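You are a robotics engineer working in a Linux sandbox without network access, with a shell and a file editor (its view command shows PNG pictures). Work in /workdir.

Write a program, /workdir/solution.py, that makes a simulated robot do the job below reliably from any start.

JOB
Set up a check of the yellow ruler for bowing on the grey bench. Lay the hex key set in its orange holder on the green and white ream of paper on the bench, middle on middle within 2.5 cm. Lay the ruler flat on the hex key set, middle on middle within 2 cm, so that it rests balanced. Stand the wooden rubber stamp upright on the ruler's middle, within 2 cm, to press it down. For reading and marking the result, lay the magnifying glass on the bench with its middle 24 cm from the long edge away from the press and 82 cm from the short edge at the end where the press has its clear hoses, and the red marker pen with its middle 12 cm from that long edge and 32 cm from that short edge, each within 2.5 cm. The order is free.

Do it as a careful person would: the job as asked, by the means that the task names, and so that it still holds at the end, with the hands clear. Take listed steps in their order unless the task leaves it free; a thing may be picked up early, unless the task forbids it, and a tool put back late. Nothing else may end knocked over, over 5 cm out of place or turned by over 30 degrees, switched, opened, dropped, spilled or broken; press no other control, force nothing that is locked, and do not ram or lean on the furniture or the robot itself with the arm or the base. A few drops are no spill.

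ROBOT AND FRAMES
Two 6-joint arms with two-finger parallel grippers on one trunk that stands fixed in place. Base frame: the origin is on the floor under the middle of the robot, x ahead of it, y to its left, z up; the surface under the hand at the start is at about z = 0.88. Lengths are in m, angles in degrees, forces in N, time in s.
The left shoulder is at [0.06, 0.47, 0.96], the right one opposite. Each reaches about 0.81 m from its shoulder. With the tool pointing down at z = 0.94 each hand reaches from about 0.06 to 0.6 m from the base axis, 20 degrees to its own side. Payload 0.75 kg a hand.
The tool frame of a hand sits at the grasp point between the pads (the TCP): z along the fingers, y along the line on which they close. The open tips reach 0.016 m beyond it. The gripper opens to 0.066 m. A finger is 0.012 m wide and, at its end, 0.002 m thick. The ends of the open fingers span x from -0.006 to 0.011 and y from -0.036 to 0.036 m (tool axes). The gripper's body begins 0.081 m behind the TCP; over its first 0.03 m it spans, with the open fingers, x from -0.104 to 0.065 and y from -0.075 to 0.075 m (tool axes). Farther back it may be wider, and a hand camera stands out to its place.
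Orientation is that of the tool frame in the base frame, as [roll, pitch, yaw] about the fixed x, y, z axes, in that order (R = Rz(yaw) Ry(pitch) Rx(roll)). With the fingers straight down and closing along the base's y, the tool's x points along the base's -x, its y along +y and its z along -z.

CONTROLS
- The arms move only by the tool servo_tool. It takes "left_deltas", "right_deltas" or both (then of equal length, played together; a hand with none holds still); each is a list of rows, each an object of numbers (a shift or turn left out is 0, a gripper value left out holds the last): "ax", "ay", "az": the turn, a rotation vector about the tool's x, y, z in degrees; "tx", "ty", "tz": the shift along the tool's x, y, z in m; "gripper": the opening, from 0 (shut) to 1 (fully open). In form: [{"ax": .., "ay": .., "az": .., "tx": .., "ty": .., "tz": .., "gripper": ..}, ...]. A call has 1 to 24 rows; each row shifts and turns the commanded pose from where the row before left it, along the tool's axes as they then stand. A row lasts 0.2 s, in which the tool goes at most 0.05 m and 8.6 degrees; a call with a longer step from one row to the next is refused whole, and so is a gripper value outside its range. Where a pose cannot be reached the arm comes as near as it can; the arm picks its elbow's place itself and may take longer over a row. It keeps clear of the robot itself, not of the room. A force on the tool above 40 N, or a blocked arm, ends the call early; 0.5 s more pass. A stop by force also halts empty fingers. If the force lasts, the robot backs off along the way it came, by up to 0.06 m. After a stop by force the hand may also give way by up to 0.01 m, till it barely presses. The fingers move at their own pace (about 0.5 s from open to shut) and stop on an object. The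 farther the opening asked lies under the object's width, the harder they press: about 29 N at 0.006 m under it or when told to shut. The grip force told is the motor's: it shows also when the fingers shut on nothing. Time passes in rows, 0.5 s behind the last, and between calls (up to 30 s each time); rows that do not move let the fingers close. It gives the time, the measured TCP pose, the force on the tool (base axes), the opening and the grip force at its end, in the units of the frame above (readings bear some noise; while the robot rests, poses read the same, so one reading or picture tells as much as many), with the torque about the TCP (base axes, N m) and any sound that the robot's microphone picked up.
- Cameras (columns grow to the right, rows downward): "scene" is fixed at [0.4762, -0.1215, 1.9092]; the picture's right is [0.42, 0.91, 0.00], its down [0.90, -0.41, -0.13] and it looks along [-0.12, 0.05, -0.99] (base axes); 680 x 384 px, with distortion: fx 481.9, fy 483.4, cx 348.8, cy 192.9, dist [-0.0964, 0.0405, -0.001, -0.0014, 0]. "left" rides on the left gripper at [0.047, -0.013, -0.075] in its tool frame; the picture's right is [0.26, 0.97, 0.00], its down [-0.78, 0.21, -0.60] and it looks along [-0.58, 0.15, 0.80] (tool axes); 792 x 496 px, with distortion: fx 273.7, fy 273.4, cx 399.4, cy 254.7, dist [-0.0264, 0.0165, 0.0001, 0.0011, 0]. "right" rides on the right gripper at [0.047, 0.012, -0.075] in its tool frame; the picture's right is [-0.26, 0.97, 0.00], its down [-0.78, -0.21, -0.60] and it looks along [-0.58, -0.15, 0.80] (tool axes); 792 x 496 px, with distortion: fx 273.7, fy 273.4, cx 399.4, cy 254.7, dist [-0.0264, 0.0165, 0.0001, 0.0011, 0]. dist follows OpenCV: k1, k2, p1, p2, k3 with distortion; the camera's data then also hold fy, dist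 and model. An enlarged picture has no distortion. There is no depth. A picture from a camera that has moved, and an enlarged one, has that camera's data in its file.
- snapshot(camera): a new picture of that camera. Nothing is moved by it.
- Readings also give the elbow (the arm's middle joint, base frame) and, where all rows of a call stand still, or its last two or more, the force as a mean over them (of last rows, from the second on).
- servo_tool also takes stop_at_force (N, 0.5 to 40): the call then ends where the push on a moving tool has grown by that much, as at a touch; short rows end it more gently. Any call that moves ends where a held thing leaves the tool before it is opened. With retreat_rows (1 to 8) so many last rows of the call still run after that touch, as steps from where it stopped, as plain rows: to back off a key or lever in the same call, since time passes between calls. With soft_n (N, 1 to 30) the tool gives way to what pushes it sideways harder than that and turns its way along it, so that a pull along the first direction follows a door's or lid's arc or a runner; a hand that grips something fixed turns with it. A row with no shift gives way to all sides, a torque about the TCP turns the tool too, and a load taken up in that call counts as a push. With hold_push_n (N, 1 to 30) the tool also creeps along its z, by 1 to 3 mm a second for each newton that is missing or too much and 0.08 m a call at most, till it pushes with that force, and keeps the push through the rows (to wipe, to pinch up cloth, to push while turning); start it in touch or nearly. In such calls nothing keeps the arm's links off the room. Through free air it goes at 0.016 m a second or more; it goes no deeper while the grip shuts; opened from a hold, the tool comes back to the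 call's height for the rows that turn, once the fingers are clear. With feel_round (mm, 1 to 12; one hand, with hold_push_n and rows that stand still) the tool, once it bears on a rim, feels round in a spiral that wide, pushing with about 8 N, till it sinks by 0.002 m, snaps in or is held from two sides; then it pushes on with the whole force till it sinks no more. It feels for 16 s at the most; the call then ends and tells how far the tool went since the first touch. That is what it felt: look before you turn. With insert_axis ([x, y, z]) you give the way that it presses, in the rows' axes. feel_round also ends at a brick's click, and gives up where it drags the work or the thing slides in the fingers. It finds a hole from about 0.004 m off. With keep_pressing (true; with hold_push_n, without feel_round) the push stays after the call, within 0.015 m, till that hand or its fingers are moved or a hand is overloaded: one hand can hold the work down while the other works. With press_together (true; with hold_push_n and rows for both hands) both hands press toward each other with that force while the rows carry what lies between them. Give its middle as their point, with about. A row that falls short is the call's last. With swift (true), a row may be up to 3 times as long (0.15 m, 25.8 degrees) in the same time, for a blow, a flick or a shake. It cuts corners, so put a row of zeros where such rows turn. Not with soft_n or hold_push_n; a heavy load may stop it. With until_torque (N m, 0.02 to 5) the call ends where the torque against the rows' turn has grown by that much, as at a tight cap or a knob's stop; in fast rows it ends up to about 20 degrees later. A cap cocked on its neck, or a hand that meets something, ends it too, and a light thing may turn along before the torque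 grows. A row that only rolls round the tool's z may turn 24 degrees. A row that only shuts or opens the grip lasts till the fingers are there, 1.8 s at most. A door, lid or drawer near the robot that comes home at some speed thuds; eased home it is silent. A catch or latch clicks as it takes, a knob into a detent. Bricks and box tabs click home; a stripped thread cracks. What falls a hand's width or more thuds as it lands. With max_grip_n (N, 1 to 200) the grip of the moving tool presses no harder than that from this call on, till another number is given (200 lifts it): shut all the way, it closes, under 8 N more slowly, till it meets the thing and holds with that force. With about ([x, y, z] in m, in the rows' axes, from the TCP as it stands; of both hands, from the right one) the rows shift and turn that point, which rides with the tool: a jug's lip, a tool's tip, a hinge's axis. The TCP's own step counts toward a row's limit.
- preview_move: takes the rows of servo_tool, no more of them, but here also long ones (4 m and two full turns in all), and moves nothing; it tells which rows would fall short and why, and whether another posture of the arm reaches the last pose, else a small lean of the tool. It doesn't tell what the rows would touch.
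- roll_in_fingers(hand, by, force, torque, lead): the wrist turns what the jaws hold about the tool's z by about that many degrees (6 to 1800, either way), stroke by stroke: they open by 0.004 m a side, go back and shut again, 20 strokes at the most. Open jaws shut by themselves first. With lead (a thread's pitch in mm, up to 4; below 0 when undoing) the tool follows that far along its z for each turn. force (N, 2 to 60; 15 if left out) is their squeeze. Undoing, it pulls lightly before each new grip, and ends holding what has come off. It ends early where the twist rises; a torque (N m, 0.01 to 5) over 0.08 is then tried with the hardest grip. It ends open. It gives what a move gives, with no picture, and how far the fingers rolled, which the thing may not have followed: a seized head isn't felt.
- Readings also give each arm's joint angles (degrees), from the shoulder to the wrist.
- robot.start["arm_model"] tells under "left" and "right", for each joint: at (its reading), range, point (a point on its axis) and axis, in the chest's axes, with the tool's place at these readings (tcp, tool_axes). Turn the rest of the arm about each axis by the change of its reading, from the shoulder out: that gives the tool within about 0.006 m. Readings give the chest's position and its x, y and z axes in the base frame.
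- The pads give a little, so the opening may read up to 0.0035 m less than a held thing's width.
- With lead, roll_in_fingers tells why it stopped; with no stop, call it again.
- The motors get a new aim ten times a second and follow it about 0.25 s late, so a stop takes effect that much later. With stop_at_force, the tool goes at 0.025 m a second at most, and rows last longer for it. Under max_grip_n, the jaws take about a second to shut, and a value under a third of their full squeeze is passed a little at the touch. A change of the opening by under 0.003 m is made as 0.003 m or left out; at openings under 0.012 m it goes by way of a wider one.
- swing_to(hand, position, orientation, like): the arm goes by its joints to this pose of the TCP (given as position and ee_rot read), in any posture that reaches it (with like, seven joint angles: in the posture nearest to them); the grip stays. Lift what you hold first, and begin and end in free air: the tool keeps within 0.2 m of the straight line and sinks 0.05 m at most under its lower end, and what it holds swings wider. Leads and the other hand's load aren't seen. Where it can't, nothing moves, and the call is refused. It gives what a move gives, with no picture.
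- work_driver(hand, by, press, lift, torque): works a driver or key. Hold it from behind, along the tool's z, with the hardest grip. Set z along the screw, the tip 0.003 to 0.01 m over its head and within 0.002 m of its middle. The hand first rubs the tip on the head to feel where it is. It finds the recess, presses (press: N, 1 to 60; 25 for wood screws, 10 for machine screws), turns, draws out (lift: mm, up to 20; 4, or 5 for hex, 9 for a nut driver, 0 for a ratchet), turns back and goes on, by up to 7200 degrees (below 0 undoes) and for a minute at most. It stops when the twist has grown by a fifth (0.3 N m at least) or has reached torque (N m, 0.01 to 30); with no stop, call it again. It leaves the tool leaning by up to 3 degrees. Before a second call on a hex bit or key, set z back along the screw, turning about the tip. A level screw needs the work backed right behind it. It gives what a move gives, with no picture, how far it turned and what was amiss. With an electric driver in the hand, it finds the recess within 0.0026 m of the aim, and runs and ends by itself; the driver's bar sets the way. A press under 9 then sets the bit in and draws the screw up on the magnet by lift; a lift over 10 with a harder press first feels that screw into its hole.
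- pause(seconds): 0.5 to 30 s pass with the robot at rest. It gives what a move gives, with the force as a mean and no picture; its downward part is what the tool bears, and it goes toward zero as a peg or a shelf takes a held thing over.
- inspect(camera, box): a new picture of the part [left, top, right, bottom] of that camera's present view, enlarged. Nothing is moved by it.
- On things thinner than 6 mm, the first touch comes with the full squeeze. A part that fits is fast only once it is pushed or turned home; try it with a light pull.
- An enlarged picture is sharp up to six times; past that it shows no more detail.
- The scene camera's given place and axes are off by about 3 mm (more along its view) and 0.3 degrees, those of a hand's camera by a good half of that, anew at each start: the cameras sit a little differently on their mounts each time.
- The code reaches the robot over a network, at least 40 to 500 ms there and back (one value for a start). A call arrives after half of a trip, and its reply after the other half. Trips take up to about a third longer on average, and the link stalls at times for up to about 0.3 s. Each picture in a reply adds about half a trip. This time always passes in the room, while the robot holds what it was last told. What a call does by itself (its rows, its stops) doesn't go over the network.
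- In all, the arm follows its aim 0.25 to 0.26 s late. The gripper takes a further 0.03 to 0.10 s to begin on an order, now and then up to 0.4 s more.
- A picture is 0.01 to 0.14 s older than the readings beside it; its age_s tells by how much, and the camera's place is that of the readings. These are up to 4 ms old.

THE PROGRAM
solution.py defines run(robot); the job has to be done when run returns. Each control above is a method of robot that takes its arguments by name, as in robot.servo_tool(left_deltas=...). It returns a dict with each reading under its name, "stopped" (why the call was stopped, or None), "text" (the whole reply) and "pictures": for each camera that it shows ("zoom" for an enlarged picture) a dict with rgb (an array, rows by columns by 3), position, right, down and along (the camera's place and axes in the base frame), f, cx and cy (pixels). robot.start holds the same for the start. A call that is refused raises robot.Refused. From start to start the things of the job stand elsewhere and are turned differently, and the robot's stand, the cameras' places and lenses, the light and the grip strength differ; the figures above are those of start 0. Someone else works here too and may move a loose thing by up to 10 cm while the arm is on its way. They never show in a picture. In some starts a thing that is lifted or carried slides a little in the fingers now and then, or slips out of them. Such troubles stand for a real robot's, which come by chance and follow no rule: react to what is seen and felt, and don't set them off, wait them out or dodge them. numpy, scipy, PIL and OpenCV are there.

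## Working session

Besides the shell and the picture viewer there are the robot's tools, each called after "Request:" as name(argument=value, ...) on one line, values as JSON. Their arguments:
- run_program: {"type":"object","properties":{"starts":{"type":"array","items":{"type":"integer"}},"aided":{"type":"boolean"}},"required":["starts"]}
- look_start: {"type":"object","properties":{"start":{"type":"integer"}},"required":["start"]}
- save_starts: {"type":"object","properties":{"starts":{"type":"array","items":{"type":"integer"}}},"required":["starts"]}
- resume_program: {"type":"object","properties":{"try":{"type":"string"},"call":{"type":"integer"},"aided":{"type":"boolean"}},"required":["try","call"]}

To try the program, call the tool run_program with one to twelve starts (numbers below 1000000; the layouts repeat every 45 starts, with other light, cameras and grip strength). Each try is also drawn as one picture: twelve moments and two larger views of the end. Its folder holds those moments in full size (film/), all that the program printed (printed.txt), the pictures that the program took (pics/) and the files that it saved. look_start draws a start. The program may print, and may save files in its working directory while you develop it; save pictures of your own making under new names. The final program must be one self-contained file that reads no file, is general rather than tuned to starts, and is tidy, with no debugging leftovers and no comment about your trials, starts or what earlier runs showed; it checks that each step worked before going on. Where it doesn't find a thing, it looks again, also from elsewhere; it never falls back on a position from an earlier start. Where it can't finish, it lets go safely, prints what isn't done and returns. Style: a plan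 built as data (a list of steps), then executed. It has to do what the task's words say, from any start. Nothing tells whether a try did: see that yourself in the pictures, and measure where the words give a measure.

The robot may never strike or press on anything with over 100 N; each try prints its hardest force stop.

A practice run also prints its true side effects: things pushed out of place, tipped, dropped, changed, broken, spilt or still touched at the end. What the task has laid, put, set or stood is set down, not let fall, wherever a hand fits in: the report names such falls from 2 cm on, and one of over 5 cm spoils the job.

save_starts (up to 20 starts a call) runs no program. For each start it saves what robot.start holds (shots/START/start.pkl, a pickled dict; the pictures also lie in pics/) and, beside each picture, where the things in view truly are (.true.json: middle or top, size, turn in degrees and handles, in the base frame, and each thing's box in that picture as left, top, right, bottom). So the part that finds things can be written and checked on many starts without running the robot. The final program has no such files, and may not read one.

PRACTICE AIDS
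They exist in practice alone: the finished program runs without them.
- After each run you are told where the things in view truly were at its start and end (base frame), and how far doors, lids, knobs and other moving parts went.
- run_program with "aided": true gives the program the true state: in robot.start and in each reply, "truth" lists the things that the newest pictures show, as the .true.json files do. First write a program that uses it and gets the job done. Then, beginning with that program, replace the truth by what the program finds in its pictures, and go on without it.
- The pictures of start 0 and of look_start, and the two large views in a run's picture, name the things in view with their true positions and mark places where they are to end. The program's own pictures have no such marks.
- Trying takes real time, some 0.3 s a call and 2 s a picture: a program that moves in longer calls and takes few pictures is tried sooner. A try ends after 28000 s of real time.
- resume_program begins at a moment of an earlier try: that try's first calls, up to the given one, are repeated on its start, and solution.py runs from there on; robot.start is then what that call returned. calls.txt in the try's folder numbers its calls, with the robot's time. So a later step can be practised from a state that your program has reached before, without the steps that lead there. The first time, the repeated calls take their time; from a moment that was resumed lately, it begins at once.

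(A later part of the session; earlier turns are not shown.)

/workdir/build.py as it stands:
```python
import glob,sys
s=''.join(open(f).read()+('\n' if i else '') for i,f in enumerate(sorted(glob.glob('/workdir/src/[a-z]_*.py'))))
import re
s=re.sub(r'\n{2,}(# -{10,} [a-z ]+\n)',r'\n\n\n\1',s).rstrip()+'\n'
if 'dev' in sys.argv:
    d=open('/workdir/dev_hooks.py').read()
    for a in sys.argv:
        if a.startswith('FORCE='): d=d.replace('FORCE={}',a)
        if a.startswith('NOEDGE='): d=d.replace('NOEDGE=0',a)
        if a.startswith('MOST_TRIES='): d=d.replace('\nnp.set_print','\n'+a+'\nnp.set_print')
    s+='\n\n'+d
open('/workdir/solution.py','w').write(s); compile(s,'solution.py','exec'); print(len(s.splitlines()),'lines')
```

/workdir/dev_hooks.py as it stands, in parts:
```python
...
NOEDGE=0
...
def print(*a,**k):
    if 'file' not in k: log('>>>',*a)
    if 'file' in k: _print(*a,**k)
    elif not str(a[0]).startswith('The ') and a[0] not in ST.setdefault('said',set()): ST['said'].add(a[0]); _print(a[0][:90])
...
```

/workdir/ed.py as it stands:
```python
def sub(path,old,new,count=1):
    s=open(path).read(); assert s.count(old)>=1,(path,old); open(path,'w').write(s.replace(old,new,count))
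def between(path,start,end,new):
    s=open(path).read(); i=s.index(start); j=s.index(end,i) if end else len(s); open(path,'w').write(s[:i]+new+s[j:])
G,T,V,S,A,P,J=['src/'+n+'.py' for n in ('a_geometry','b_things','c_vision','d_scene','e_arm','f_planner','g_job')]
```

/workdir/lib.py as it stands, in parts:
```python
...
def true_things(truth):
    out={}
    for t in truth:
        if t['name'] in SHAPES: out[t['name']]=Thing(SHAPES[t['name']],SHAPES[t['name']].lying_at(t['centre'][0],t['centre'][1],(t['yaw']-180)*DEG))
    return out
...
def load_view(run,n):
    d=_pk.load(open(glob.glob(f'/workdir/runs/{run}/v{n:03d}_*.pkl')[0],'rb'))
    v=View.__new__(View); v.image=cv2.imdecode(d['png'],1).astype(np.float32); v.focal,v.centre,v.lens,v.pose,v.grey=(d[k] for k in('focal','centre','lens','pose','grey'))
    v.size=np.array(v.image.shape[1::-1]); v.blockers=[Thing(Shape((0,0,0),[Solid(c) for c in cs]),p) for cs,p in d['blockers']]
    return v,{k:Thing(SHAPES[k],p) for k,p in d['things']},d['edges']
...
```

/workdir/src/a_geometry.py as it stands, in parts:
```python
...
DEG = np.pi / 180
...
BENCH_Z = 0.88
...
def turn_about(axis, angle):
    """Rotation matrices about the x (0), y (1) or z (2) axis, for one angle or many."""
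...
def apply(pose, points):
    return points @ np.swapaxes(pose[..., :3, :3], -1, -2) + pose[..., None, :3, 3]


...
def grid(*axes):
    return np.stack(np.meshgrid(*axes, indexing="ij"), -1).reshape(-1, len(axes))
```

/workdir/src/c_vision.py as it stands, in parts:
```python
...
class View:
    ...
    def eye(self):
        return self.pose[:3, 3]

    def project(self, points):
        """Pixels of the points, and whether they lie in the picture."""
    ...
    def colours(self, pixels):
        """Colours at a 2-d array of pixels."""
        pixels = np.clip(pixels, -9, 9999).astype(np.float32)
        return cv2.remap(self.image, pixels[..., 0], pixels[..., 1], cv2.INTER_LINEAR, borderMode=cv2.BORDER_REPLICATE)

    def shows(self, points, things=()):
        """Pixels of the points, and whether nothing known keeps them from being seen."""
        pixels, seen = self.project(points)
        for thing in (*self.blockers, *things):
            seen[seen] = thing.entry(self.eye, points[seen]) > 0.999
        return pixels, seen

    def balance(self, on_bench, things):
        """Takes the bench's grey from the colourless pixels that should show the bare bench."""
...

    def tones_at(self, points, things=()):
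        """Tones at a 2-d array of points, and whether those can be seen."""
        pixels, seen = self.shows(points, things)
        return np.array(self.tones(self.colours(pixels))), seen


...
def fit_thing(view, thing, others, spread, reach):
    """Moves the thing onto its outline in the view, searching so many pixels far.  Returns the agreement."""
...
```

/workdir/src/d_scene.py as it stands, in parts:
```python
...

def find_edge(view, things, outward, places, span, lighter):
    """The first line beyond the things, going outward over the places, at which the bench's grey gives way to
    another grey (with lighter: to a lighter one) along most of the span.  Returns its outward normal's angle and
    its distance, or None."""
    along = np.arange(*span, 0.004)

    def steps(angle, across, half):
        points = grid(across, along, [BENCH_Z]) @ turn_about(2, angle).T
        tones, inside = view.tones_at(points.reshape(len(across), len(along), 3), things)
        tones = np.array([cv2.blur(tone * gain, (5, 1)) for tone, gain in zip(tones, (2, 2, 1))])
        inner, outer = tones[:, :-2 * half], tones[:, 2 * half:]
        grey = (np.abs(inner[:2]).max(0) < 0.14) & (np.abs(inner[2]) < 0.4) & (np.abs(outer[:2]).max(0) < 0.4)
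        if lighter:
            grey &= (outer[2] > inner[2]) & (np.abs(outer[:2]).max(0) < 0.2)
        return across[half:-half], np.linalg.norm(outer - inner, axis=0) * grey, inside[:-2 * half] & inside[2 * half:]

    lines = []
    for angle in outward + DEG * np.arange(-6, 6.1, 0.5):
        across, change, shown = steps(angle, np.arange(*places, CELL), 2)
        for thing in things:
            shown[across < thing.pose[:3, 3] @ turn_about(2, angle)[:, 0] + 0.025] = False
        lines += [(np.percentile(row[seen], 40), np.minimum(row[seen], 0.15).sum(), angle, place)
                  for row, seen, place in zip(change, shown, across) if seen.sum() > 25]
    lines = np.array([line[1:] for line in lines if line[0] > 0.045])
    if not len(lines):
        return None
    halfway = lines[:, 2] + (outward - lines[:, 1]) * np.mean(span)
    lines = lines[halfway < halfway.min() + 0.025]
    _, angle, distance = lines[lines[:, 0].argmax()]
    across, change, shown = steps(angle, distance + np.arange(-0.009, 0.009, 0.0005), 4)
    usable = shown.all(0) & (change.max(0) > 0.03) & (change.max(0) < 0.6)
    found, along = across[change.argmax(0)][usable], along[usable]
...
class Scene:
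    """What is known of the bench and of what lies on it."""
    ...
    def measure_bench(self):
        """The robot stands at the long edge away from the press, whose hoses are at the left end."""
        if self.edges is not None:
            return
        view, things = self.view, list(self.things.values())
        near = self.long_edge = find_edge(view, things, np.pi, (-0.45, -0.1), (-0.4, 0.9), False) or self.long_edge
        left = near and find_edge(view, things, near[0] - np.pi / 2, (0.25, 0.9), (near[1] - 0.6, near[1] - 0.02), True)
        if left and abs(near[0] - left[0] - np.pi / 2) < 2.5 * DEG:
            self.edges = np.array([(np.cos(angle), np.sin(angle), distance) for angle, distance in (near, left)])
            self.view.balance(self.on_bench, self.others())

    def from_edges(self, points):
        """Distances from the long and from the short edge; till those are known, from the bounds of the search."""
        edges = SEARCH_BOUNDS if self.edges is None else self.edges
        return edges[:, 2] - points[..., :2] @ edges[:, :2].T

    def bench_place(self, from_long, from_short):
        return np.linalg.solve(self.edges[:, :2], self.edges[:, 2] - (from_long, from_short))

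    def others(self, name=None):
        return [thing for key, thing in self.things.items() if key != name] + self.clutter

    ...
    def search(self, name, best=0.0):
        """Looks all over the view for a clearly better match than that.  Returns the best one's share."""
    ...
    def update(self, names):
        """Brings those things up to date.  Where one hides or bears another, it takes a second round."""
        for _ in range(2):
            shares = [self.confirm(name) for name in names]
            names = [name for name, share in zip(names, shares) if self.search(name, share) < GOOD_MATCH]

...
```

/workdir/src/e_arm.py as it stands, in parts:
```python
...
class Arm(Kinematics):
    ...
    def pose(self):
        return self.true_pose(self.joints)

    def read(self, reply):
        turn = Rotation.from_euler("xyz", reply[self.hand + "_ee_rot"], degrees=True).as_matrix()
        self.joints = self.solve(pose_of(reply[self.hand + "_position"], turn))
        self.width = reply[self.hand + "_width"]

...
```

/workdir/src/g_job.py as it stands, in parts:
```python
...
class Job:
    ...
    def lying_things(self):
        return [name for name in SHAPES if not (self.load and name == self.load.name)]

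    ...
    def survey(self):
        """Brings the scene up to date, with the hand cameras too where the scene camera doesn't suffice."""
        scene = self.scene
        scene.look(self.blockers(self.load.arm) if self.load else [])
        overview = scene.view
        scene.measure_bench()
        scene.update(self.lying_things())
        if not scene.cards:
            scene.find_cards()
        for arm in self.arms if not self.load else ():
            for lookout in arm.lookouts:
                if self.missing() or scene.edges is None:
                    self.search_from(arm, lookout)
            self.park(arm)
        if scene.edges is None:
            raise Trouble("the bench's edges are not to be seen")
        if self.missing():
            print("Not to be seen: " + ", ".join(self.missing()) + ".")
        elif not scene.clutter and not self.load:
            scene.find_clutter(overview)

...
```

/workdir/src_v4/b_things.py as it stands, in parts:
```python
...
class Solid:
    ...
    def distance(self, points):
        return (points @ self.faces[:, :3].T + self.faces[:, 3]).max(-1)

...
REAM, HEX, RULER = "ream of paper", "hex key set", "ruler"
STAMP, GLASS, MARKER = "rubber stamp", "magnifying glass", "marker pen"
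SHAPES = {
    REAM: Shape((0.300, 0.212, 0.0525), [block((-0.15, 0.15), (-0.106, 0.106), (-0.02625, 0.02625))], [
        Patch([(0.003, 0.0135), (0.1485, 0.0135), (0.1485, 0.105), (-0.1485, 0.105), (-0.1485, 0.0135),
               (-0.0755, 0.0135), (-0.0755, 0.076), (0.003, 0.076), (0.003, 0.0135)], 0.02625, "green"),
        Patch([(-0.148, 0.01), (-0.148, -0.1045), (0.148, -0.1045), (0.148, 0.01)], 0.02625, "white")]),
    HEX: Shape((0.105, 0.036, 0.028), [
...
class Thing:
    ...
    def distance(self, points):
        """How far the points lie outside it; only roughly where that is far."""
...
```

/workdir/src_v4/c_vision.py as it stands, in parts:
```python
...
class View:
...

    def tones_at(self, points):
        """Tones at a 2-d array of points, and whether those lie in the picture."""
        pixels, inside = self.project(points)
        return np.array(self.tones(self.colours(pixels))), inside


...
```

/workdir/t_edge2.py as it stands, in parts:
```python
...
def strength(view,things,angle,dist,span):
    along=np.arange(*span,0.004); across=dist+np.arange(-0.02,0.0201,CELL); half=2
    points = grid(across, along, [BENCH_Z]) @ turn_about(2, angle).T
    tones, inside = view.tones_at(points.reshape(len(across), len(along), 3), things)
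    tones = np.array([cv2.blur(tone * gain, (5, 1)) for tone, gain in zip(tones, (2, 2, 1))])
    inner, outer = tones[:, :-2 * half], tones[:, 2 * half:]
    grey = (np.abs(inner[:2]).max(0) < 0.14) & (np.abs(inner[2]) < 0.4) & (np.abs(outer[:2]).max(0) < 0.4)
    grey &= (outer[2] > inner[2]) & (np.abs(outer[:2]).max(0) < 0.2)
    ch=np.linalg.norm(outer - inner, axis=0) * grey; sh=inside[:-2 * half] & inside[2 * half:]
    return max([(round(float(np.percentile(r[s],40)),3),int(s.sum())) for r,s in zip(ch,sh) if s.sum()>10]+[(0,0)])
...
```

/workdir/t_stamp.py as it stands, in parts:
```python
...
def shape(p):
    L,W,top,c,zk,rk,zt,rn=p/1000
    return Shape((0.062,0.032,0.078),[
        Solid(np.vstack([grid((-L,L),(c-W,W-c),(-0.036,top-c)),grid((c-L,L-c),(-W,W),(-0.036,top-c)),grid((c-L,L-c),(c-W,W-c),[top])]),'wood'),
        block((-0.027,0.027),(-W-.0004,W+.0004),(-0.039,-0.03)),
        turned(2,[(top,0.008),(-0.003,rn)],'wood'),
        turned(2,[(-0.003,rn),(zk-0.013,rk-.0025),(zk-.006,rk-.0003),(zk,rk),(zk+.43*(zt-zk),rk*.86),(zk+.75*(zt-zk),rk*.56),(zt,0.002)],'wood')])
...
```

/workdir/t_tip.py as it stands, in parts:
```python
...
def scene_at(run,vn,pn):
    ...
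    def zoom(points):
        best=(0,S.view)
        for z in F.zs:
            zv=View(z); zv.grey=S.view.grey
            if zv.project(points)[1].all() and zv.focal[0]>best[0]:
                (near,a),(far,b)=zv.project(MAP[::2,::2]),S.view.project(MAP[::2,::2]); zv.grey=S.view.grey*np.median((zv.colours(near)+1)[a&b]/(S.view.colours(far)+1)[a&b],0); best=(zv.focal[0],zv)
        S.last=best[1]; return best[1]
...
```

View /workdir/pics/m.jpg

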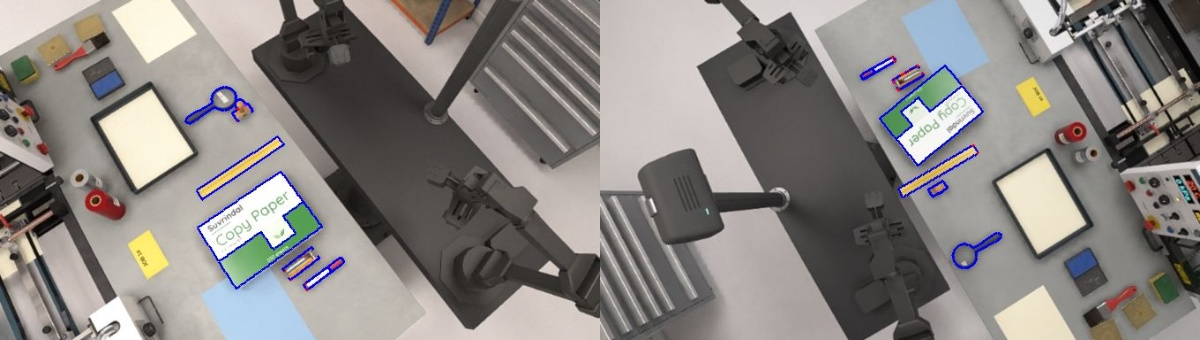

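```bash
cd /workdir; cat > /tmp/e.py <<'E'
exec(open('ed.py').read())
sub(V,'''    def tones_at(self, points, things=()):
        """Tones at a 2-d array of points, and whether those can be seen."""
        pixels, seen = self.shows(points, things)
''','''    def tones_at(self, points):
        """Tones at a 2-d array of points, and whether those can be seen."""
        pixels, seen = self.shows(points)
''')
between(S,'def find_edge(','        tones = np.array([cv2.blur','''def find_edge(view, things, outward, places, span, lighter):
    """The first line beyond the things and their shadows, going outward over the places, at which the bench's grey
    gives way to another grey (with lighter: to a clearly lighter one) along most of the span.  Returns its outward
    normal's angle and its distance, or None."""
    along = np.arange(*span, 0.004)

    def steps(angle, across, half):
        points = (grid(across, along, [BENCH_Z]) @ turn_about(2, angle).T).reshape(len(across), len(along), 3)
        tones, inside = view.tones_at(points)
        for thing in things:
            inside &= (thing.distance(points) > 0.025) & (across > thing.pose[:3, 3] @ turn_about(2, angle)[:, 0])[:, None]
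''')
sub(S,'''        for thing in things:
            shown[across < thing.pose[:3, 3] @ turn_about(2, angle)[:, 0] + 0.025] = False
''','')
sub(S,"if line[0] > 0.045])","if line[0] > (0.08 if lighter else 0.045)])")
sub(J,'''        scene.measure_bench()
        scene.update(self.lying_things())
''','''        scene.update(self.lying_things())
        scene.measure_bench()
''')
E
python3 /tmp/e.py; cat > t_edge.py <<'E'
from lib import *
import time,sys
B={112:(.57,-.38),113:(.67,-.23),114:(.62,-.28),115:(.57,-.33),116:(.62,-.33),117:(.57,-.23),157:(.57,-.38),158:(.67,-.23),159:(.62,-.28),120:(.62,-.33),121:(.62,-.33),122:(.57,-.33)}
for s,(tx,ty) in B.items():
    run=f'02{3+(s>117)}_start{s}'; S=Scene(None)
    for f in sorted(glob.glob(f'runs/{run}/v*hand.pkl'))[:2 if s in (113,117) else 1]:
        n=int(f.split('/v')[-1][:3]); v,S.things,_=load_view(run,n); S.view=v; S.edges=None; t0=time.time()
        S.measure_bench(); print(s,n,S.long_edge and np.round([S.long_edge[0]/DEG,S.long_edge[1]],3),S.edges is not None and S.edges[1],'true',round(tx-.35,3),round(ty+.8,3),round(time.time()-t0,1))
D=[]
for d in sorted(glob.glob('runs/0*_start*')):
    if not 13<=int(d[5:8])<=22 or not glob.glob(d+'/v001_scene.pkl'): continue
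    S=Scene(None); S.view,S.things,E=load_view(d[5:],1); S.measure_bench()
    if S.edges is None: print(d,'NONE',S.long_edge); continue
    p=[S.bench_place(.24,.82),S.bench_place(.12,.32)]; S.edges=E; e=np.abs(np.array(p)-[S.bench_place(.24,.82),S.bench_place(.12,.32)]).max()*1e3; D.append(e)
    if e>2: print(d,round(e,1))
print(len(D),np.max(D))
E
python3 t_edge.py
```

```text
112 1 [180.778  -0.222] [0.002 1.    0.419] true 0.22 0.42 1.4
113 1 [179.781  -0.323] False true 0.32 0.57 1.3
113 2 [179.896  -0.324] [0.    1.    0.562] true 0.32 0.57 1.4
114 1 [180.591  -0.263] [0.002 1.    0.517] true 0.27 0.52 1.3
115 1 [180.503  -0.233] [0.004 1.    0.469] true 0.22 0.47 1.3
116 1 [181.248  -0.277] [-0.002  1.     0.469] true 0.27 0.47 1.3
117 1 [179.88   -0.216] [0.004 1.    0.576] true 0.22 0.57 1.3
117 2 [180.312  -0.218] [-0.004  1.     0.572] true 0.22 0.57 1.5
157 1 [180.467  -0.216] [0.002 1.    0.421] true 0.22 0.42 1.3
158 1 [180.937  -0.328] [-0.007  1.     0.555] true 0.32 0.57 1.2
159 1 [180.562  -0.277] [0.002 1.    0.518] true 0.27 0.52 1.3
120 1 [180.423  -0.279] [0.001 1.    0.469] true 0.27 0.47 1.3
121 1 [181.048  -0.272] [-0.     1.     0.466] true 0.27 0.47 1.3
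122 1 [179.972  -0.218] [0.004 1.    0.471] true 0.22 0.47 1.3
runs/019_start101 7.9
runs/022_start111 2.5
44 7.873326054641083
```

```bash
cd /workdir; cat > t_x.py <<'E'
from lib import *
import json
for run,l in (('019_start101',11),('022_start111',21),('021_start99',9)):
    S=Scene(None); S.view,S.things,E=load_view(run,1); S.measure_bench()
    tr=json.load(open(f'shots/{l}/pics/000_scene.true.json'))['things']; b=[t for t in tr if t['name']=='layout bench'][0]['top']; T=true_things(tr)
    print(run,'bias',[(k[:3],((S.things[k].pose[:2,3]-T[k].pose[:2,3])*1e3).round().tolist()) for k in (MARKER,GLASS)])
    for e in (S.edges,E):
        S.edges=e; print(np.degrees(np.arctan2(e[:,1],e[:,0])),((S.bench_place(.12,.32)-(b[0]-.23,b[1]+.48))*1e3).round(),((S.bench_place(.24,.82)-(b[0]-.11,b[1]-.02))*1e3).round())
    if l==11: cv2.imwrite('pics/m.jpg',S.view.image[:,:,::-1])
E
python3 t_x.py
```

```text
019_start101 bias [('mar', [3.0, -0.0]), ('mag', [3.0, 1.0])]
[-179.606   90.019] [-5.  0.] [-2.  0.]
[179.912  90.014] [2. 0.] [2. 0.]
022_start111 bias [('mar', [-8.0, -6.0]), ('mag', [-4.0, -3.0])]
[-179.651   90.093] [-12.  -6.] [-9. -6.]
[-179.803   90.082] [-9. -6.] [-7. -6.]
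021_start99 bias [('mar', [-5.0, -5.0]), ('mag', [-6.0, -3.0])]
[179.793  89.77 ] [-4. -5.] [-6. -5.]
[179.785  89.722] [-4. -5.] [-6. -5.][ WARN:0@1.509] global loadsave.cpp:1063 imwrite_ Unsupported depth image for selected encoder is fallbacked to CV_8U.
```

View /workdir/pics/m.jpg

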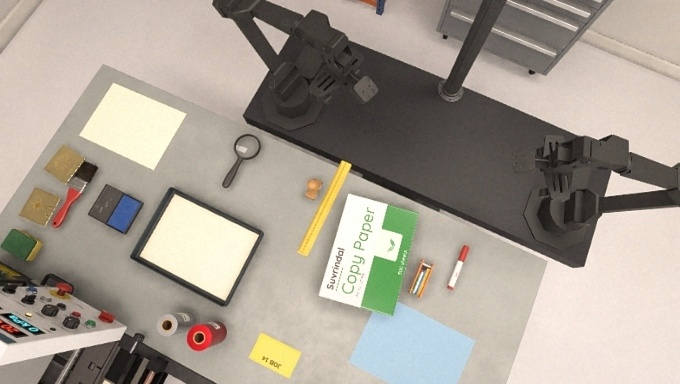

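```bash
cd /workdir; sed -n '/^def find_edge/,/^def templates/p' src/d_scene.py; cat > t_x.py <<'E'
from lib import *
ims=[]
for run in ('019_start101','022_start111','014_start46','022_start102'):
    S=Scene(None); S.view,S.things,E=load_view(run,1); S.measure_bench(); ang=np.arctan2(S.edges[0,1],S.edges[0,0]); d=S.edges[0,2]
    across=d+np.arange(-.03,.03,.0005); along=np.arange(-.6,1.0,.0014)
    P=(grid(across,along,[BENCH_Z])@turn_about(2,ang).T).reshape(len(across),len(along),3); px,ok=S.view.project(P)
    im=(S.view.colours(px)*ok[...,None])[...,::-1].astype('u1').copy(); im[60,::6]=(0,0,255); ims.append(im)
cv2.imwrite('pics/m.jpg',np.vstack(ims))
E
python3 t_x.py
```

```text
def find_edge(view, things, outward, places, span, lighter):
    """The first line beyond the things and their shadows, going outward over the places, at which the bench's grey
    gives way to another grey (with lighter: to a clearly lighter one) along most of the span.  Returns its outward
    normal's angle and its distance, or None."""
    along = np.arange(*span, 0.004)

    def steps(angle, across, half):
        points = (grid(across, along, [BENCH_Z]) @ turn_about(2, angle).T).reshape(len(across), len(along), 3)
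        tones, inside = view.tones_at(points)
        for thing in things:
            inside &= (thing.distance(points) > 0.025) & (across > thing.pose[:3, 3] @ turn_about(2, angle)[:, 0])[:, None]
        tones = np.array([cv2.blur(tone * gain, (5, 1)) for tone, gain in zip(tones, (2, 2, 1))])
        inner, outer = tones[:, :-2 * half], tones[:, 2 * half:]
        grey = (np.abs(inner[:2]).max(0) < 0.14) & (np.abs(inner[2]) < 0.4) & (np.abs(outer[:2]).max(0) < 0.4)
        if lighter:
            grey &= (outer[2] > inner[2]) & (np.abs(outer[:2]).max(0) < 0.2)
        return across[half:-half], np.linalg.norm(outer - inner, axis=0) * grey, inside[:-2 * half] & inside[2 * half:]

    lines = []
    for angle in outward + DEG * np.arange(-6, 6.1, 0.5):
        across, change, shown = steps(angle, np.arange(*places, CELL), 2)
        lines += [(np.percentile(row[seen], 40), np.minimum(row[seen], 0.15).sum(), angle, place)
                  for row, seen, place in zip(change, shown, across) if seen.sum() > 25]
    lines = np.array([line[1:] for line in lines if line[0] > (0.08 if lighter else 0.045)])
    if not len(lines):
        return None
    halfway = lines[:, 2] + (outward - lines[:, 1]) * np.mean(span)
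    lines = lines[halfway < halfway.min() + 0.025]
    _, angle, distance = lines[lines[:, 0].argmax()]
    across, change, shown = steps(angle, distance + np.arange(-0.009, 0.009, 0.0005), 4)
    usable = shown.all(0) & (change.max(0) > 0.03) & (change.max(0) < 0.6)
    found, along = across[change.argmax(0)][usable], along[usable]
    line = np.array([0, distance])
    for width in (0.004, 0.002, 0.001, 0.001) if usable.sum() > 15 else ():
        line = np.polyfit(along, found, 1, w=1 / (1 + ((found - np.polyval(line, along)) / width) ** 2))
    return angle - np.arctan(line[0]), line[1]


def templates(shape, rest, yaw):
```

View /workdir/pics/m.jpg

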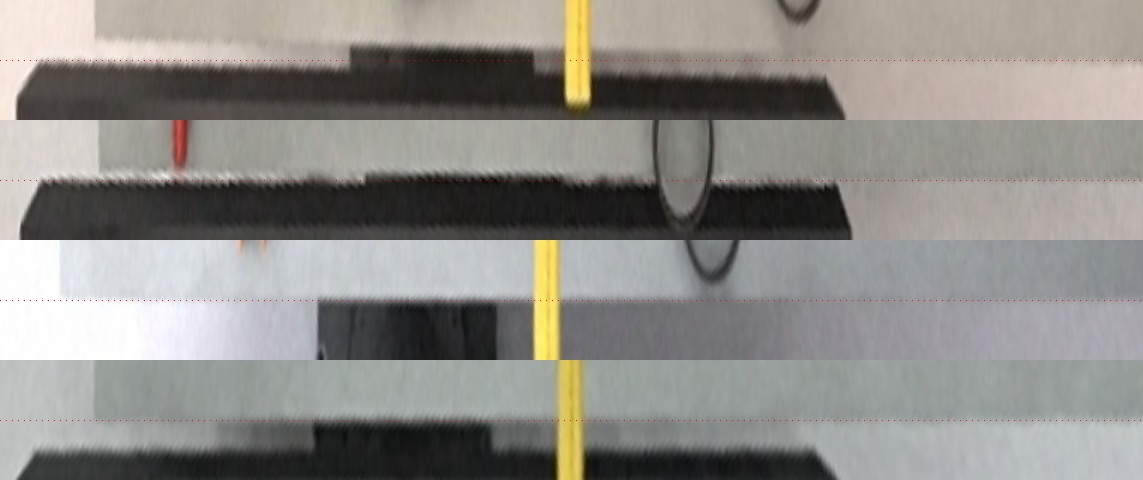

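```bash
cd /workdir; cp -r src src_v5; cat > /tmp/e.py <<'E'
exec(open('ed.py').read())
between(S,"    across, change, shown = steps(angle, distance + np.arange(-0.009","\n\ndef templates",'''    across, change, shown = steps(angle, distance + np.arange(-0.02, 0.014, 0.0005), 4)
    peaks = (change > np.maximum(0.045, 0.12 * change.max(0))) & (change == cv2.dilate(change, np.ones((9, 1))))
    usable = shown.all(0) & peaks.any(0)
    fits = grid(np.arange(-0.025, 0.025, 0.0005), distance + np.arange(-0.014, 0.01, 0.0005))
    misses = across[peaks.argmax(0)][usable] - fits[:, :1] * (along[usable] - np.mean(span)) - fits[:, 1:]
    slope, distance = fits[(np.exp(-(misses / 0.0015) ** 2) - 0.7 * (misses < -0.003)).sum(1).argmax()]
    return (angle - np.arctan(slope), distance - slope * np.mean(span)) if usable.sum() > 15 else None
''')
E
python3 /tmp/e.py; cat > t_edge4.py <<'E'
from lib import *
import json,re,sys
E=[];A=[]
for d in sorted(glob.glob('runs/0*_start*')):
    f=glob.glob(d+'/v00[1-7]_scene.pkl'); l=int(d.split('start')[1])%45
    if int(d[5:8])<13 or int(d[5:8])in(23,24) or not f or l>34 or not glob.glob(d+'/v001_scene.pkl'): continue
    S=Scene(None); S.view,S.things,_=load_view(d[5:],1); S.measure_bench()
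    if S.edges is None: print(d,'NONE'); continue
    tr=json.load(open(f'shots/{l}/pics/000_scene.true.json'))['things']; b=[t for t in tr if t['name']=='layout bench'][0]['top']; T=true_things(tr)
    ks=[k for k in (MARKER,GLASS,REAM,RULER,HEX) if k in T and k in S.things]; p=np.array([T[k].pose[:2,3] for k in ks]); q=np.array([S.things[k].pose[:2,3] for k in ks])
    z,w=p@(1,1j),q@(1,1j); c=np.linalg.lstsq(np.c_[z,z*0+1],w,rcond=None)[0]
    e=np.array([(S.bench_place(a,s)@(1,1j)-(c[0]*complex(b[0]-.35+a,b[1]+.8-s)+c[1]))*1e3 for a,s in ((.12,.32),(.24,.82))]); E.append(e)
    A.append(np.degrees(np.arctan2(S.edges[0,1],S.edges[0,0])-np.arctan2(S.edges[1,1],S.edges[1,0]))%360-90)
    if np.abs(e).max()>3.5: print(d,e.round(1),round(A[-1],2))
E=np.array(E); print(len(E),'mean',E.mean(0).round(1),'rms',np.sqrt((np.abs(E)**2).mean(0)).round(1),'max',np.abs(E).max(0).round(1),'square sd',np.std(A).round(2))
E
(SRC=src_v5 python3 t_edge4.py > /tmp/o1 &  python3 t_edge4.py > /tmp/o2; wait); cat /tmp/o1; echo; cat /tmp/o2; python3 t_edge.py | head -14
```

```text
runs/014_start45 [-1. -1.6j  0.7-5.7j] 0.14
runs/014_start57 [1. -2.9j 0.5-6.7j] -0.06
runs/014_start61 [-0.2-2.1j -0.2-3.9j] 0.01
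runs/015_start51 [-5.4-0.9j -2.8-2.9j] 0.19
runs/015_start59 [-1.2+1.j  -2.4+3.7j] -0.09
runs/017_start23 [2.4-3.3j 1.1-7.4j] -0.29
runs/018_start68 [-0.4-1.9j  0.1-4.6j] -0.07
runs/019_start101 [-7.9-0.3j -4.7-0.4j] 0.37
runs/019_start105 [-7.3-1.5j -4.7-2.5j] 0.26
runs/019_start97 [-0.9-1.6j -1. -3.7j] 0.12
runs/020_start98 [-1.1-1.4j -1.1-4.j ] 0.13
runs/021_start106 [-0.1-1.5j -0.2-4.7j] 0.14
runs/021_start109 [0.7-1.8j 0.3-4.3j] -0.03
runs/022_start100 [-0.2-2.7j -0.4-5.8j] -0.1
runs/022_start111 [-4.3-1.4j -3.1-3.6j] 0.26
44 mean [-0.7-0.6j -1. -1.5j] rms [2.5 3.5] max [7.9 7.5] square sd 0.13

runs/014_start45 [-1.1-1.2j  0.8-5.4j] 0.2
runs/014_start57 [-2.8-2.8j -1.2-6.6j] 0.19
runs/014_start61 [-0.2-2.2j -0. -4.1j] 0.12
runs/015_start51 [-0.2-0.7j -3.2-2.7j] -0.43
runs/015_start52 [-3.6+1.3j -2.4-0.4j] 0.3
runs/015_start59 [-1.2+1.j  -2. +3.7j] -0.11
runs/017_start23 [1.9-3.4j 1.1-7.5j] -0.23
runs/018_start68 [-1.3-1.9j -0.4-4.7j] 0.02
runs/018_start71 [1.7-0.5j 2.6-3.2j] 0.12
runs/019_start97 [-3. -1.6j -2.1-3.7j] 0.26
runs/020_start98 [-0.7-1.5j -1. -4.1j] 0.11
runs/020_start99 [-0.1+1.4j -0.4+4.1j] -2.1
runs/021_start106 [0.4-1.5j 0.1-4.7j] 0.12
runs/021_start108 [-2.3-1.8j -2.4-2.8j] 0.04
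runs/021_start99 [-0. +1.4j -0.4+4.1j] -2.1
runs/022_start100 [-0.4-2.7j  0.4-5.6j] -0.04
runs/022_start111 [-2. -1.2j -2.1-3.5j] 0.13
runs/022_start95 [-2.3+0.5j -2.6+2.5j] -0.01
44 mean [-0.8-0.5j -1. -1.3j] rms [1.9 3.5] max [4.  7.6] square sd 0.46
112 1 [180.432  -0.222] [0.004 1.    0.419] true 0.22 0.42 1.5
113 1 [180.354  -0.325] False true 0.32 0.57 1.4
113 2 [183.141  -0.344] False true 0.32 0.57 1.5
114 1 [180.544  -0.263] [-0.002  1.     0.515] true 0.27 0.52 1.4
115 1 [180.372  -0.233] [0.005 1.    0.47 ] true 0.22 0.47 1.4
116 1 [181.412  -0.278] [-0.003  1.     0.469] true 0.27 0.47 1.4
117 1 [180.344  -0.216] [0.002 1.    0.575] true 0.22 0.57 1.4
117 2 [180.398  -0.218] [-0.004  1.     0.572] true 0.22 0.57 1.6
157 1 [180.388  -0.216] [0.001 1.    0.421] true 0.22 0.42 1.4
158 1 [180.383  -0.328] False true 0.32 0.57 1.4
159 1 [180.484  -0.277] [-0.01   1.     0.512] true 0.27 0.52 1.3
120 1 [180.201  -0.278] [-0.001  1.     0.469] true 0.27 0.47 1.4
121 1 [181.357  -0.274] [-0.008  1.     0.462] true 0.27 0.47 1.4
122 1 [180.245  -0.218] [-0.015  1.     0.463] true 0.22 0.47 1.4
```

```bash
cd /workdir; cat > /tmp/e.py <<'E'
exec(open('ed.py').read())
between(S,"    across, change, shown = steps(angle, distance + np.arange(-0.02","\n\ndef templates",'''    across, change, shown = steps(angle, distance + np.arange(-0.02, 0.014, 0.0005), 4)
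    usable = shown.all(0) & (change.max(0) > 0.045)
    if usable.sum() < 15:
        return None
    slope, distance = first_line(across, along[usable], change[:, usable])
    return angle - np.arctan(slope), distance
''')
sub(S,"def find_edge(",'''def first_line(across, along, change):
    """Slope and offset of the first straight ridge in the change (a row for each place across)."""
    peaks = (change > np.maximum(0.04, 0.12 * change.max(0))) & (change == cv2.dilate(change, np.ones((9, 1))))
    slope, offset = grid(np.arange(-0.025, 0.025, 0.0005), across).T[..., None]
    misses = across[peaks.argmax(0)] - slope * (along - along.mean()) - offset
    best = (np.exp(-(misses / 0.0015) ** 2) - 0.7 * (misses < -0.003)).sum(1).argmax()
    line = np.r_[slope[best], offset[best] - slope[best] * along.mean()]
    for width in (0.002, 0.001, 0.001):
        rows = (change * (np.abs(across[:, None] - np.polyval(line, along)) < 0.004)).argmax(0)
        weights = peaks[rows, np.arange(len(along))] * np.where(change.max(0) < 0.6, 1, 0.2) + 0.01
        line = np.polyfit(along, across[rows], 1, w=weights / (1 + ((across[rows] - np.polyval(line, along)) / width) ** 2))
    return line


def find_edge(''')
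between(S,"        near = self.long_edge =","    def from_edges",'''        near = self.long_edge = self.long_edge or find_edge(view, things, np.pi, (-0.45, -0.1), (-0.4, 0.9), False)
        left = near and find_edge(view, things, near[0] - np.pi / 2, (0.25, 0.9), (near[1] - 0.6, near[1] - 0.02), True)
        if left and abs(near[0] - left[0] - np.pi / 2) < 2.5 * DEG:
            self.edges = np.array([(np.cos(angle), np.sin(angle), distance) for angle, distance in (near, left)])
            view.balance(self.on_bench, self.others())
        elif left:
            self.long_edge = None

''')
E
python3 /tmp/e.py; (python3 t_edge.py | head -14 > /tmp/o1 &  python3 t_edge4.py > /tmp/o2; wait); cat /tmp/o1; echo; cat /tmp/o2; cat t_plan.py | head -40
```

```text
112 1 [180.81   -0.222] [0.003 1.    0.419] true 0.22 0.42 3.0
113 1 [179.801  -0.323] False true 0.32 0.57 3.0
113 2 [179.801  -0.323] [0.    1.    0.562] true 0.32 0.57 1.7
114 1 [180.636  -0.263] [0.003 1.    0.517] true 0.27 0.52 2.6
115 1 [180.458  -0.233] [0.004 1.    0.469] true 0.22 0.47 2.7
116 1 [181.349  -0.277] [-0.002  1.     0.469] true 0.27 0.47 3.0
117 1 [180.353  -0.216] [0.003 1.    0.575] true 0.22 0.57 2.9
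117 2 [180.353  -0.216] [-0.004  1.     0.572] true 0.22 0.57 2.0
157 1 [180.569  -0.215] [0.002 1.    0.421] true 0.22 0.42 3.0
158 1 [179.969  -0.326] [-0.007  1.     0.555] true 0.32 0.57 2.9
159 1 [180.595  -0.277] [0.002 1.    0.518] true 0.27 0.52 2.6
120 1 [180.133  -0.277] [-0.     1.     0.469] true 0.27 0.47 2.5
121 1 [181.235  -0.273] [0.    1.    0.466] true 0.27 0.47 3.1
122 1 [180.148  -0.218] [0.005 1.    0.471] true 0.22 0.47 2.6

runs/014_start45 [-1. -1.6j  0.8-5.7j] 0.15
runs/014_start57 [-1.8-2.9j -0.7-6.6j] 0.12
runs/014_start61 [-0.2-2.1j -0.2-3.9j] 0.03
runs/015_start51 [-1.6-0.9j -2.4-2.8j] -0.2
runs/015_start52 [-3.4+1.3j -2.1-0.5j] 0.34
runs/015_start59 [-1.3+1.j  -2.4+3.6j] -0.09
runs/017_start23 [2.4-3.3j 1.2-7.4j] -0.28
runs/018_start68 [-0.7-1.8j  0. -4.5j] -0.04
runs/018_start71 [0.5-0.5j 1.9-3.1j] 0.11
runs/019_start105 [-3.5-1.5j -2.9-2.4j] 0.03
runs/019_start97 [-2.3-1.4j -1.6-3.5j] 0.18
runs/020_start98 [-1.-1.4j -1.-4.j ] 0.13
runs/021_start106 [ 0.1-1.6j -0.2-4.7j] 0.08
runs/021_start108 [-2.1-1.7j -2.1-2.8j] 0.05
runs/021_start109 [0.6-1.8j 0.3-4.3j] -0.03
runs/022_start100 [-0.4-2.8j  0.5-5.8j] -0.0
runs/022_start111 [-2.9-1.4j -2.5-3.6j] 0.17
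44 mean [-0.7-0.6j -0.9-1.5j] rms [1.9 3.4] max [4.1 7.5] square sd 0.11
from lib import *
import json,pickle,sys,time
class R0:
    start={h+k:v for h in('left','right') for k,v in(('_position',[.1,.28 if h=='left' else -.28,1.12]),('_ee_rot',[180,0,180]),('_width',.066))}
def setup(s):
    tr=json.load(open(f'shots/{s}/pics/000_scene.true.json'))['things']; b=[t for t in tr if t['name']=='layout bench'][0]['top']
    J=Job(R0()); S=J.scene; S.things=true_things(tr); S.edges=np.array([(-1,0,.35-b[0]),(0,1,b[1]+.8)])
    S.clutter=[Thing(Shape((0,0,0),[block((-.12,.12),(-.1625,.1625),(0,.032))]),pose_of((b[0]+.045,b[1]-.165,.88)))]
    for a in J.arms: a.joints=a.solve(a.rest_pose)
    return J
def desc(m):
    lean=np.arctan2(-m.grasp[2,0],-m.grasp[2,2])/DEG
    return f"{m.name[:3]}/{m.arm.hand[0]} c{m.cost:.1f} l{lean:.0f}{'r' if abs(m.grasp[2,1])>.1 else ''} s{m.grasp[0,3]*1e3:.0f}"
def sim(J):
    o=''
    for k in range(10):
        if all(J.is_done(st) for st in PLAN): return o
        try:
            m=J.next_move()
            if m.slides:
                o+='SLIDE '+desc(m)+str(((m.end-J.scene.things[m.name].pose)[:2,3]*1e3).round())+' | '; J.ream_shift+=.02*(m.name==REAM); J.scene.things[m.name]=Thing(SHAPES[m.name],m.end); continue
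            st=[x for x in PLAN if x.name==m.name][0]; off=np.linalg.norm(m.end[:2,3]-J.goal(st)[0])
            o+=desc(m)+(f' o{off*1e3:.0f}' if off>.001 else '')+' | '
            a=m.arm; T=J.scene.things; fp=finger_points(.05)
            route(a,shifted(T[m.name].pose@m.grasp,(overlap(m.name)+.015)*UP),fp,J.scene.others(),OVER_LOOSE_THINGS)
            a.joints=a.joints_for(T[m.name].pose@m.grasp); del T[m.name]
            route(a,shifted(m.end@m.grasp,.018*UP),np.vstack([fp,apply(inverse(m.grasp),SHAPES[m.name].skin)]),J.scene.others(),BENCH_Z)
            T[m.name]=Thing(SHAPES[m.name],m.end); a.joints=a.joints_for(shifted(m.end@m.grasp,(overlap(m.name)+.008)*UP))
            route(a,a.rest_pose,fp,J.scene.others(),OVER_LOOSE_THINGS); a.joints=a.solve(a.rest_pose)
        except Trouble as e: return o+' !!! '+str(e)
    return o+' !!! loop'
if __name__=='__main__':
    for s in eval(sys.argv[1]):
        t0=time.time(); o=sim(setup(s))
        if len(sys.argv)<3: o=' |'.join(p for p in o.split(' |') if '!' in p or 'SLI' in p or ' c' in p and float(p.split(' c')[1].split()[0])>3.5)
        print(s,o,round(time.time()-t0),flush=True)
```

```bash
cd /workdir; (python3 t_plan.py 'range(0,35,2)' v > /tmp/o1 & python3 t_plan.py 'range(1,35,2)' v > /tmp/o2; wait); cat /tmp/o1 /tmp/o2 | python3 -c "
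import sys,re,collections
C=collections.defaultdict(list)
for l in sys.stdin:
    if '!' in l: print(l)
    for p in l.split('|'):
        m=re.search(r'(mag|mar|hex)/. c[\d.]+ l\S+ s\S+ o(\d+)',p)
        if m and int(m[2])<30: C[m[1]].append(int(m[2]))
for k,v in C.items(): print(k,sorted(v))
"
cat > t_scale.py <<'E'
from t_tip import *
import json
R=[]
for d in sorted(glob.glob('runs/0*_start*')):
    l=int(d.split('start')[1])%45
    if int(d[5:8])<13 or l>34 or not glob.glob(d+'/v001_scene.pkl'): continue
    pn=sorted(int(f.split('/')[-1].split('_')[0]) for f in glob.glob(d+'/pics/*scene.png')); pn=[p for p in pn if glob.glob(d+f'/pics/{p+1:03d}_zoom.png')][0]
    S=scene_at(d[5:],1,pn); T=true_things(json.load(open(f'shots/{l}/pics/000_scene.true.json'))['things'])
    ks=[k for k in (MARKER,GLASS,REAM,RULER,HEX) if k in T and k in S.things]; z,w=np.array([T[k].pose[:2,3] for k in ks])@(1,1j),np.array([S.things[k].pose[:2,3] for k in ks])@(1,1j)
    c=np.linalg.lstsq(np.c_[z,z*0+1],w,rcond=None)[0]; r=[(abs(c[0])-1)*1e3]
    for k in (REAM,RULER):
        t=Thing(SHAPES[k],S.things[k].pose); v=S.zoom(apply(t.pose,t.shape.corners))
        for _ in range(2): fit_thing(v,t,S.others(k),np.diag([.02,.02,.03,0,0,.05])**2,8)
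        r.append((t.pose[2,3]-S.things[k].pose[2,3])/(v.eye[2]-t.pose[2,3])*1e3)
    R.append(r)
R=np.array(R); print(R[np.argsort(R[:,0])].round(1).T)
for k in (1,2): print(np.mean(R[:,k]-R[:,0]),np.std(R[:,k]-R[:,0]),np.std(R[:,0]))
E
python3 t_scale.py
```

```text
mar [6, 6, 6, 6]
mag [6, 6, 6, 6, 6, 6, 6, 6, 6, 6, 6, 6, 6, 6, 6, 6, 6, 6, 6, 6, 6, 6, 6, 6, 6, 6, 6, 6, 6, 6, 6, 6, 6, 6, 6]
hex [6]
[[ -8.2  -7.9  -7.1  -6.   -5.6  -5.4  -5.2  -4.8  -4.3  -4.1  -4.1  -4.   -3.8  -3.8  -3.6  -3.4  -3.3  -3.   -2.7  -2.5  -2.5  -2.4  -1.9  -1.8  -1.1  -0.8  -0.6
   -0.5  -0.3  -0.2  -0.2   0.3   0.9   0.9   1.    1.6   1.7   1.9   2.3   2.6   4.    4.5   4.5   5.2]
 [ -2.6  -1.4  -2.2  -0.6   1.3  -1.5  -0.5   3.    0.5   1.5   0.7   0.7   1.3   3.3   2.4   0.9   0.9   1.3   3.2   0.8   0.8   1.7   3.5   1.9   3.1   5.3   3.8
    6.1   4.4   5.2   5.4   4.7   5.7   5.7   9.4   7.3   8.9   8.2   8.    8.5   8.    9.9   9.9   9. ]
 [-10.8  -8.6  -9.   -6.6  -8.5  -9.3  -5.4 -26.7  -7.1  -7.8  -7.2  -7.2  -7.7  -5.   -5.7  -6.4  -6.5  -9.1  -4.9  -8.5  -8.5  -4.8  -4.2  -4.8  -1.7  -5.1  -2.7
   -0.4  -3.8  -3.1  -2.1  -5.1  -1.9  -1.8  -1.6  -1.6  -2.4  -1.   -2.1   0.2   1.8   1.6   1.5   3.3]]
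5.248733953904735 1.1442982202838161 3.3239629485789344
-3.2817879919223443 3.1590044569281317 3.3239629485789344
```

```bash
cd /workdir; for d in runs/0{14,15,16,17,18,19,20,21,22}_start*; do grep -a "miss {" $d/dev.txt | tail -1; done | python3 -c "
import sys,collections
C=collections.defaultdict(list)
for l in sys.stdin:
    for k,v in eval(l[l.index('{'):]).items():
        if v<40: C[k].append(v)
for k,v in C.items(): print(k,sorted(v))
"
```

```text
mar [0, 1, 1, 1, 1, 1, 1, 1, 1, 1, 1, 1, 1, 1, 2, 2, 2, 2, 2, 2, 2, 2, 2, 2, 2, 2, 2, 2, 2, 3, 3, 3, 3, 4, 4, 5, 6, 6, 6, 7, 8, 13, 18]
mag [1, 3, 3, 3, 3, 4, 4, 4, 4, 4, 4, 4, 4, 5, 5, 5, 5, 5, 5, 5, 5, 6, 6, 6, 6, 6, 6, 6, 6, 6, 6, 6, 6, 7, 7, 7, 8, 9, 10, 10]
hex [0, 1, 1, 1, 1, 1, 1, 1, 2, 2, 2, 2, 2, 2, 2, 2, 2, 2, 2, 2, 3, 3, 3, 3, 3, 3, 3, 3, 5, 6, 7, 7, 8, 8, 8, 10, 11, 14, 16, 17]
rul [0, 0, 0, 0, 1, 1, 1, 1, 1, 1, 1, 1, 1, 1, 2, 2, 2, 2, 2, 2, 2, 2, 2, 2, 2, 2, 2, 3, 3, 3, 3, 3, 4, 4, 4, 4, 4, 5, 6, 6]
rub [0, 1, 1, 1, 1, 1, 1, 1, 1, 1, 1, 1, 2, 2, 2, 2, 2, 2, 2, 2, 2, 3, 3, 3, 3, 4, 4, 4, 4, 4, 5, 6, 8]grep: runs/016_start59/dev.txt: No such file or directory
```

```bash
cd /workdir
python3 build.py dev NOEDGE=1 'FORCE={STAMP:1}'
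```

```text
1924 lines
```

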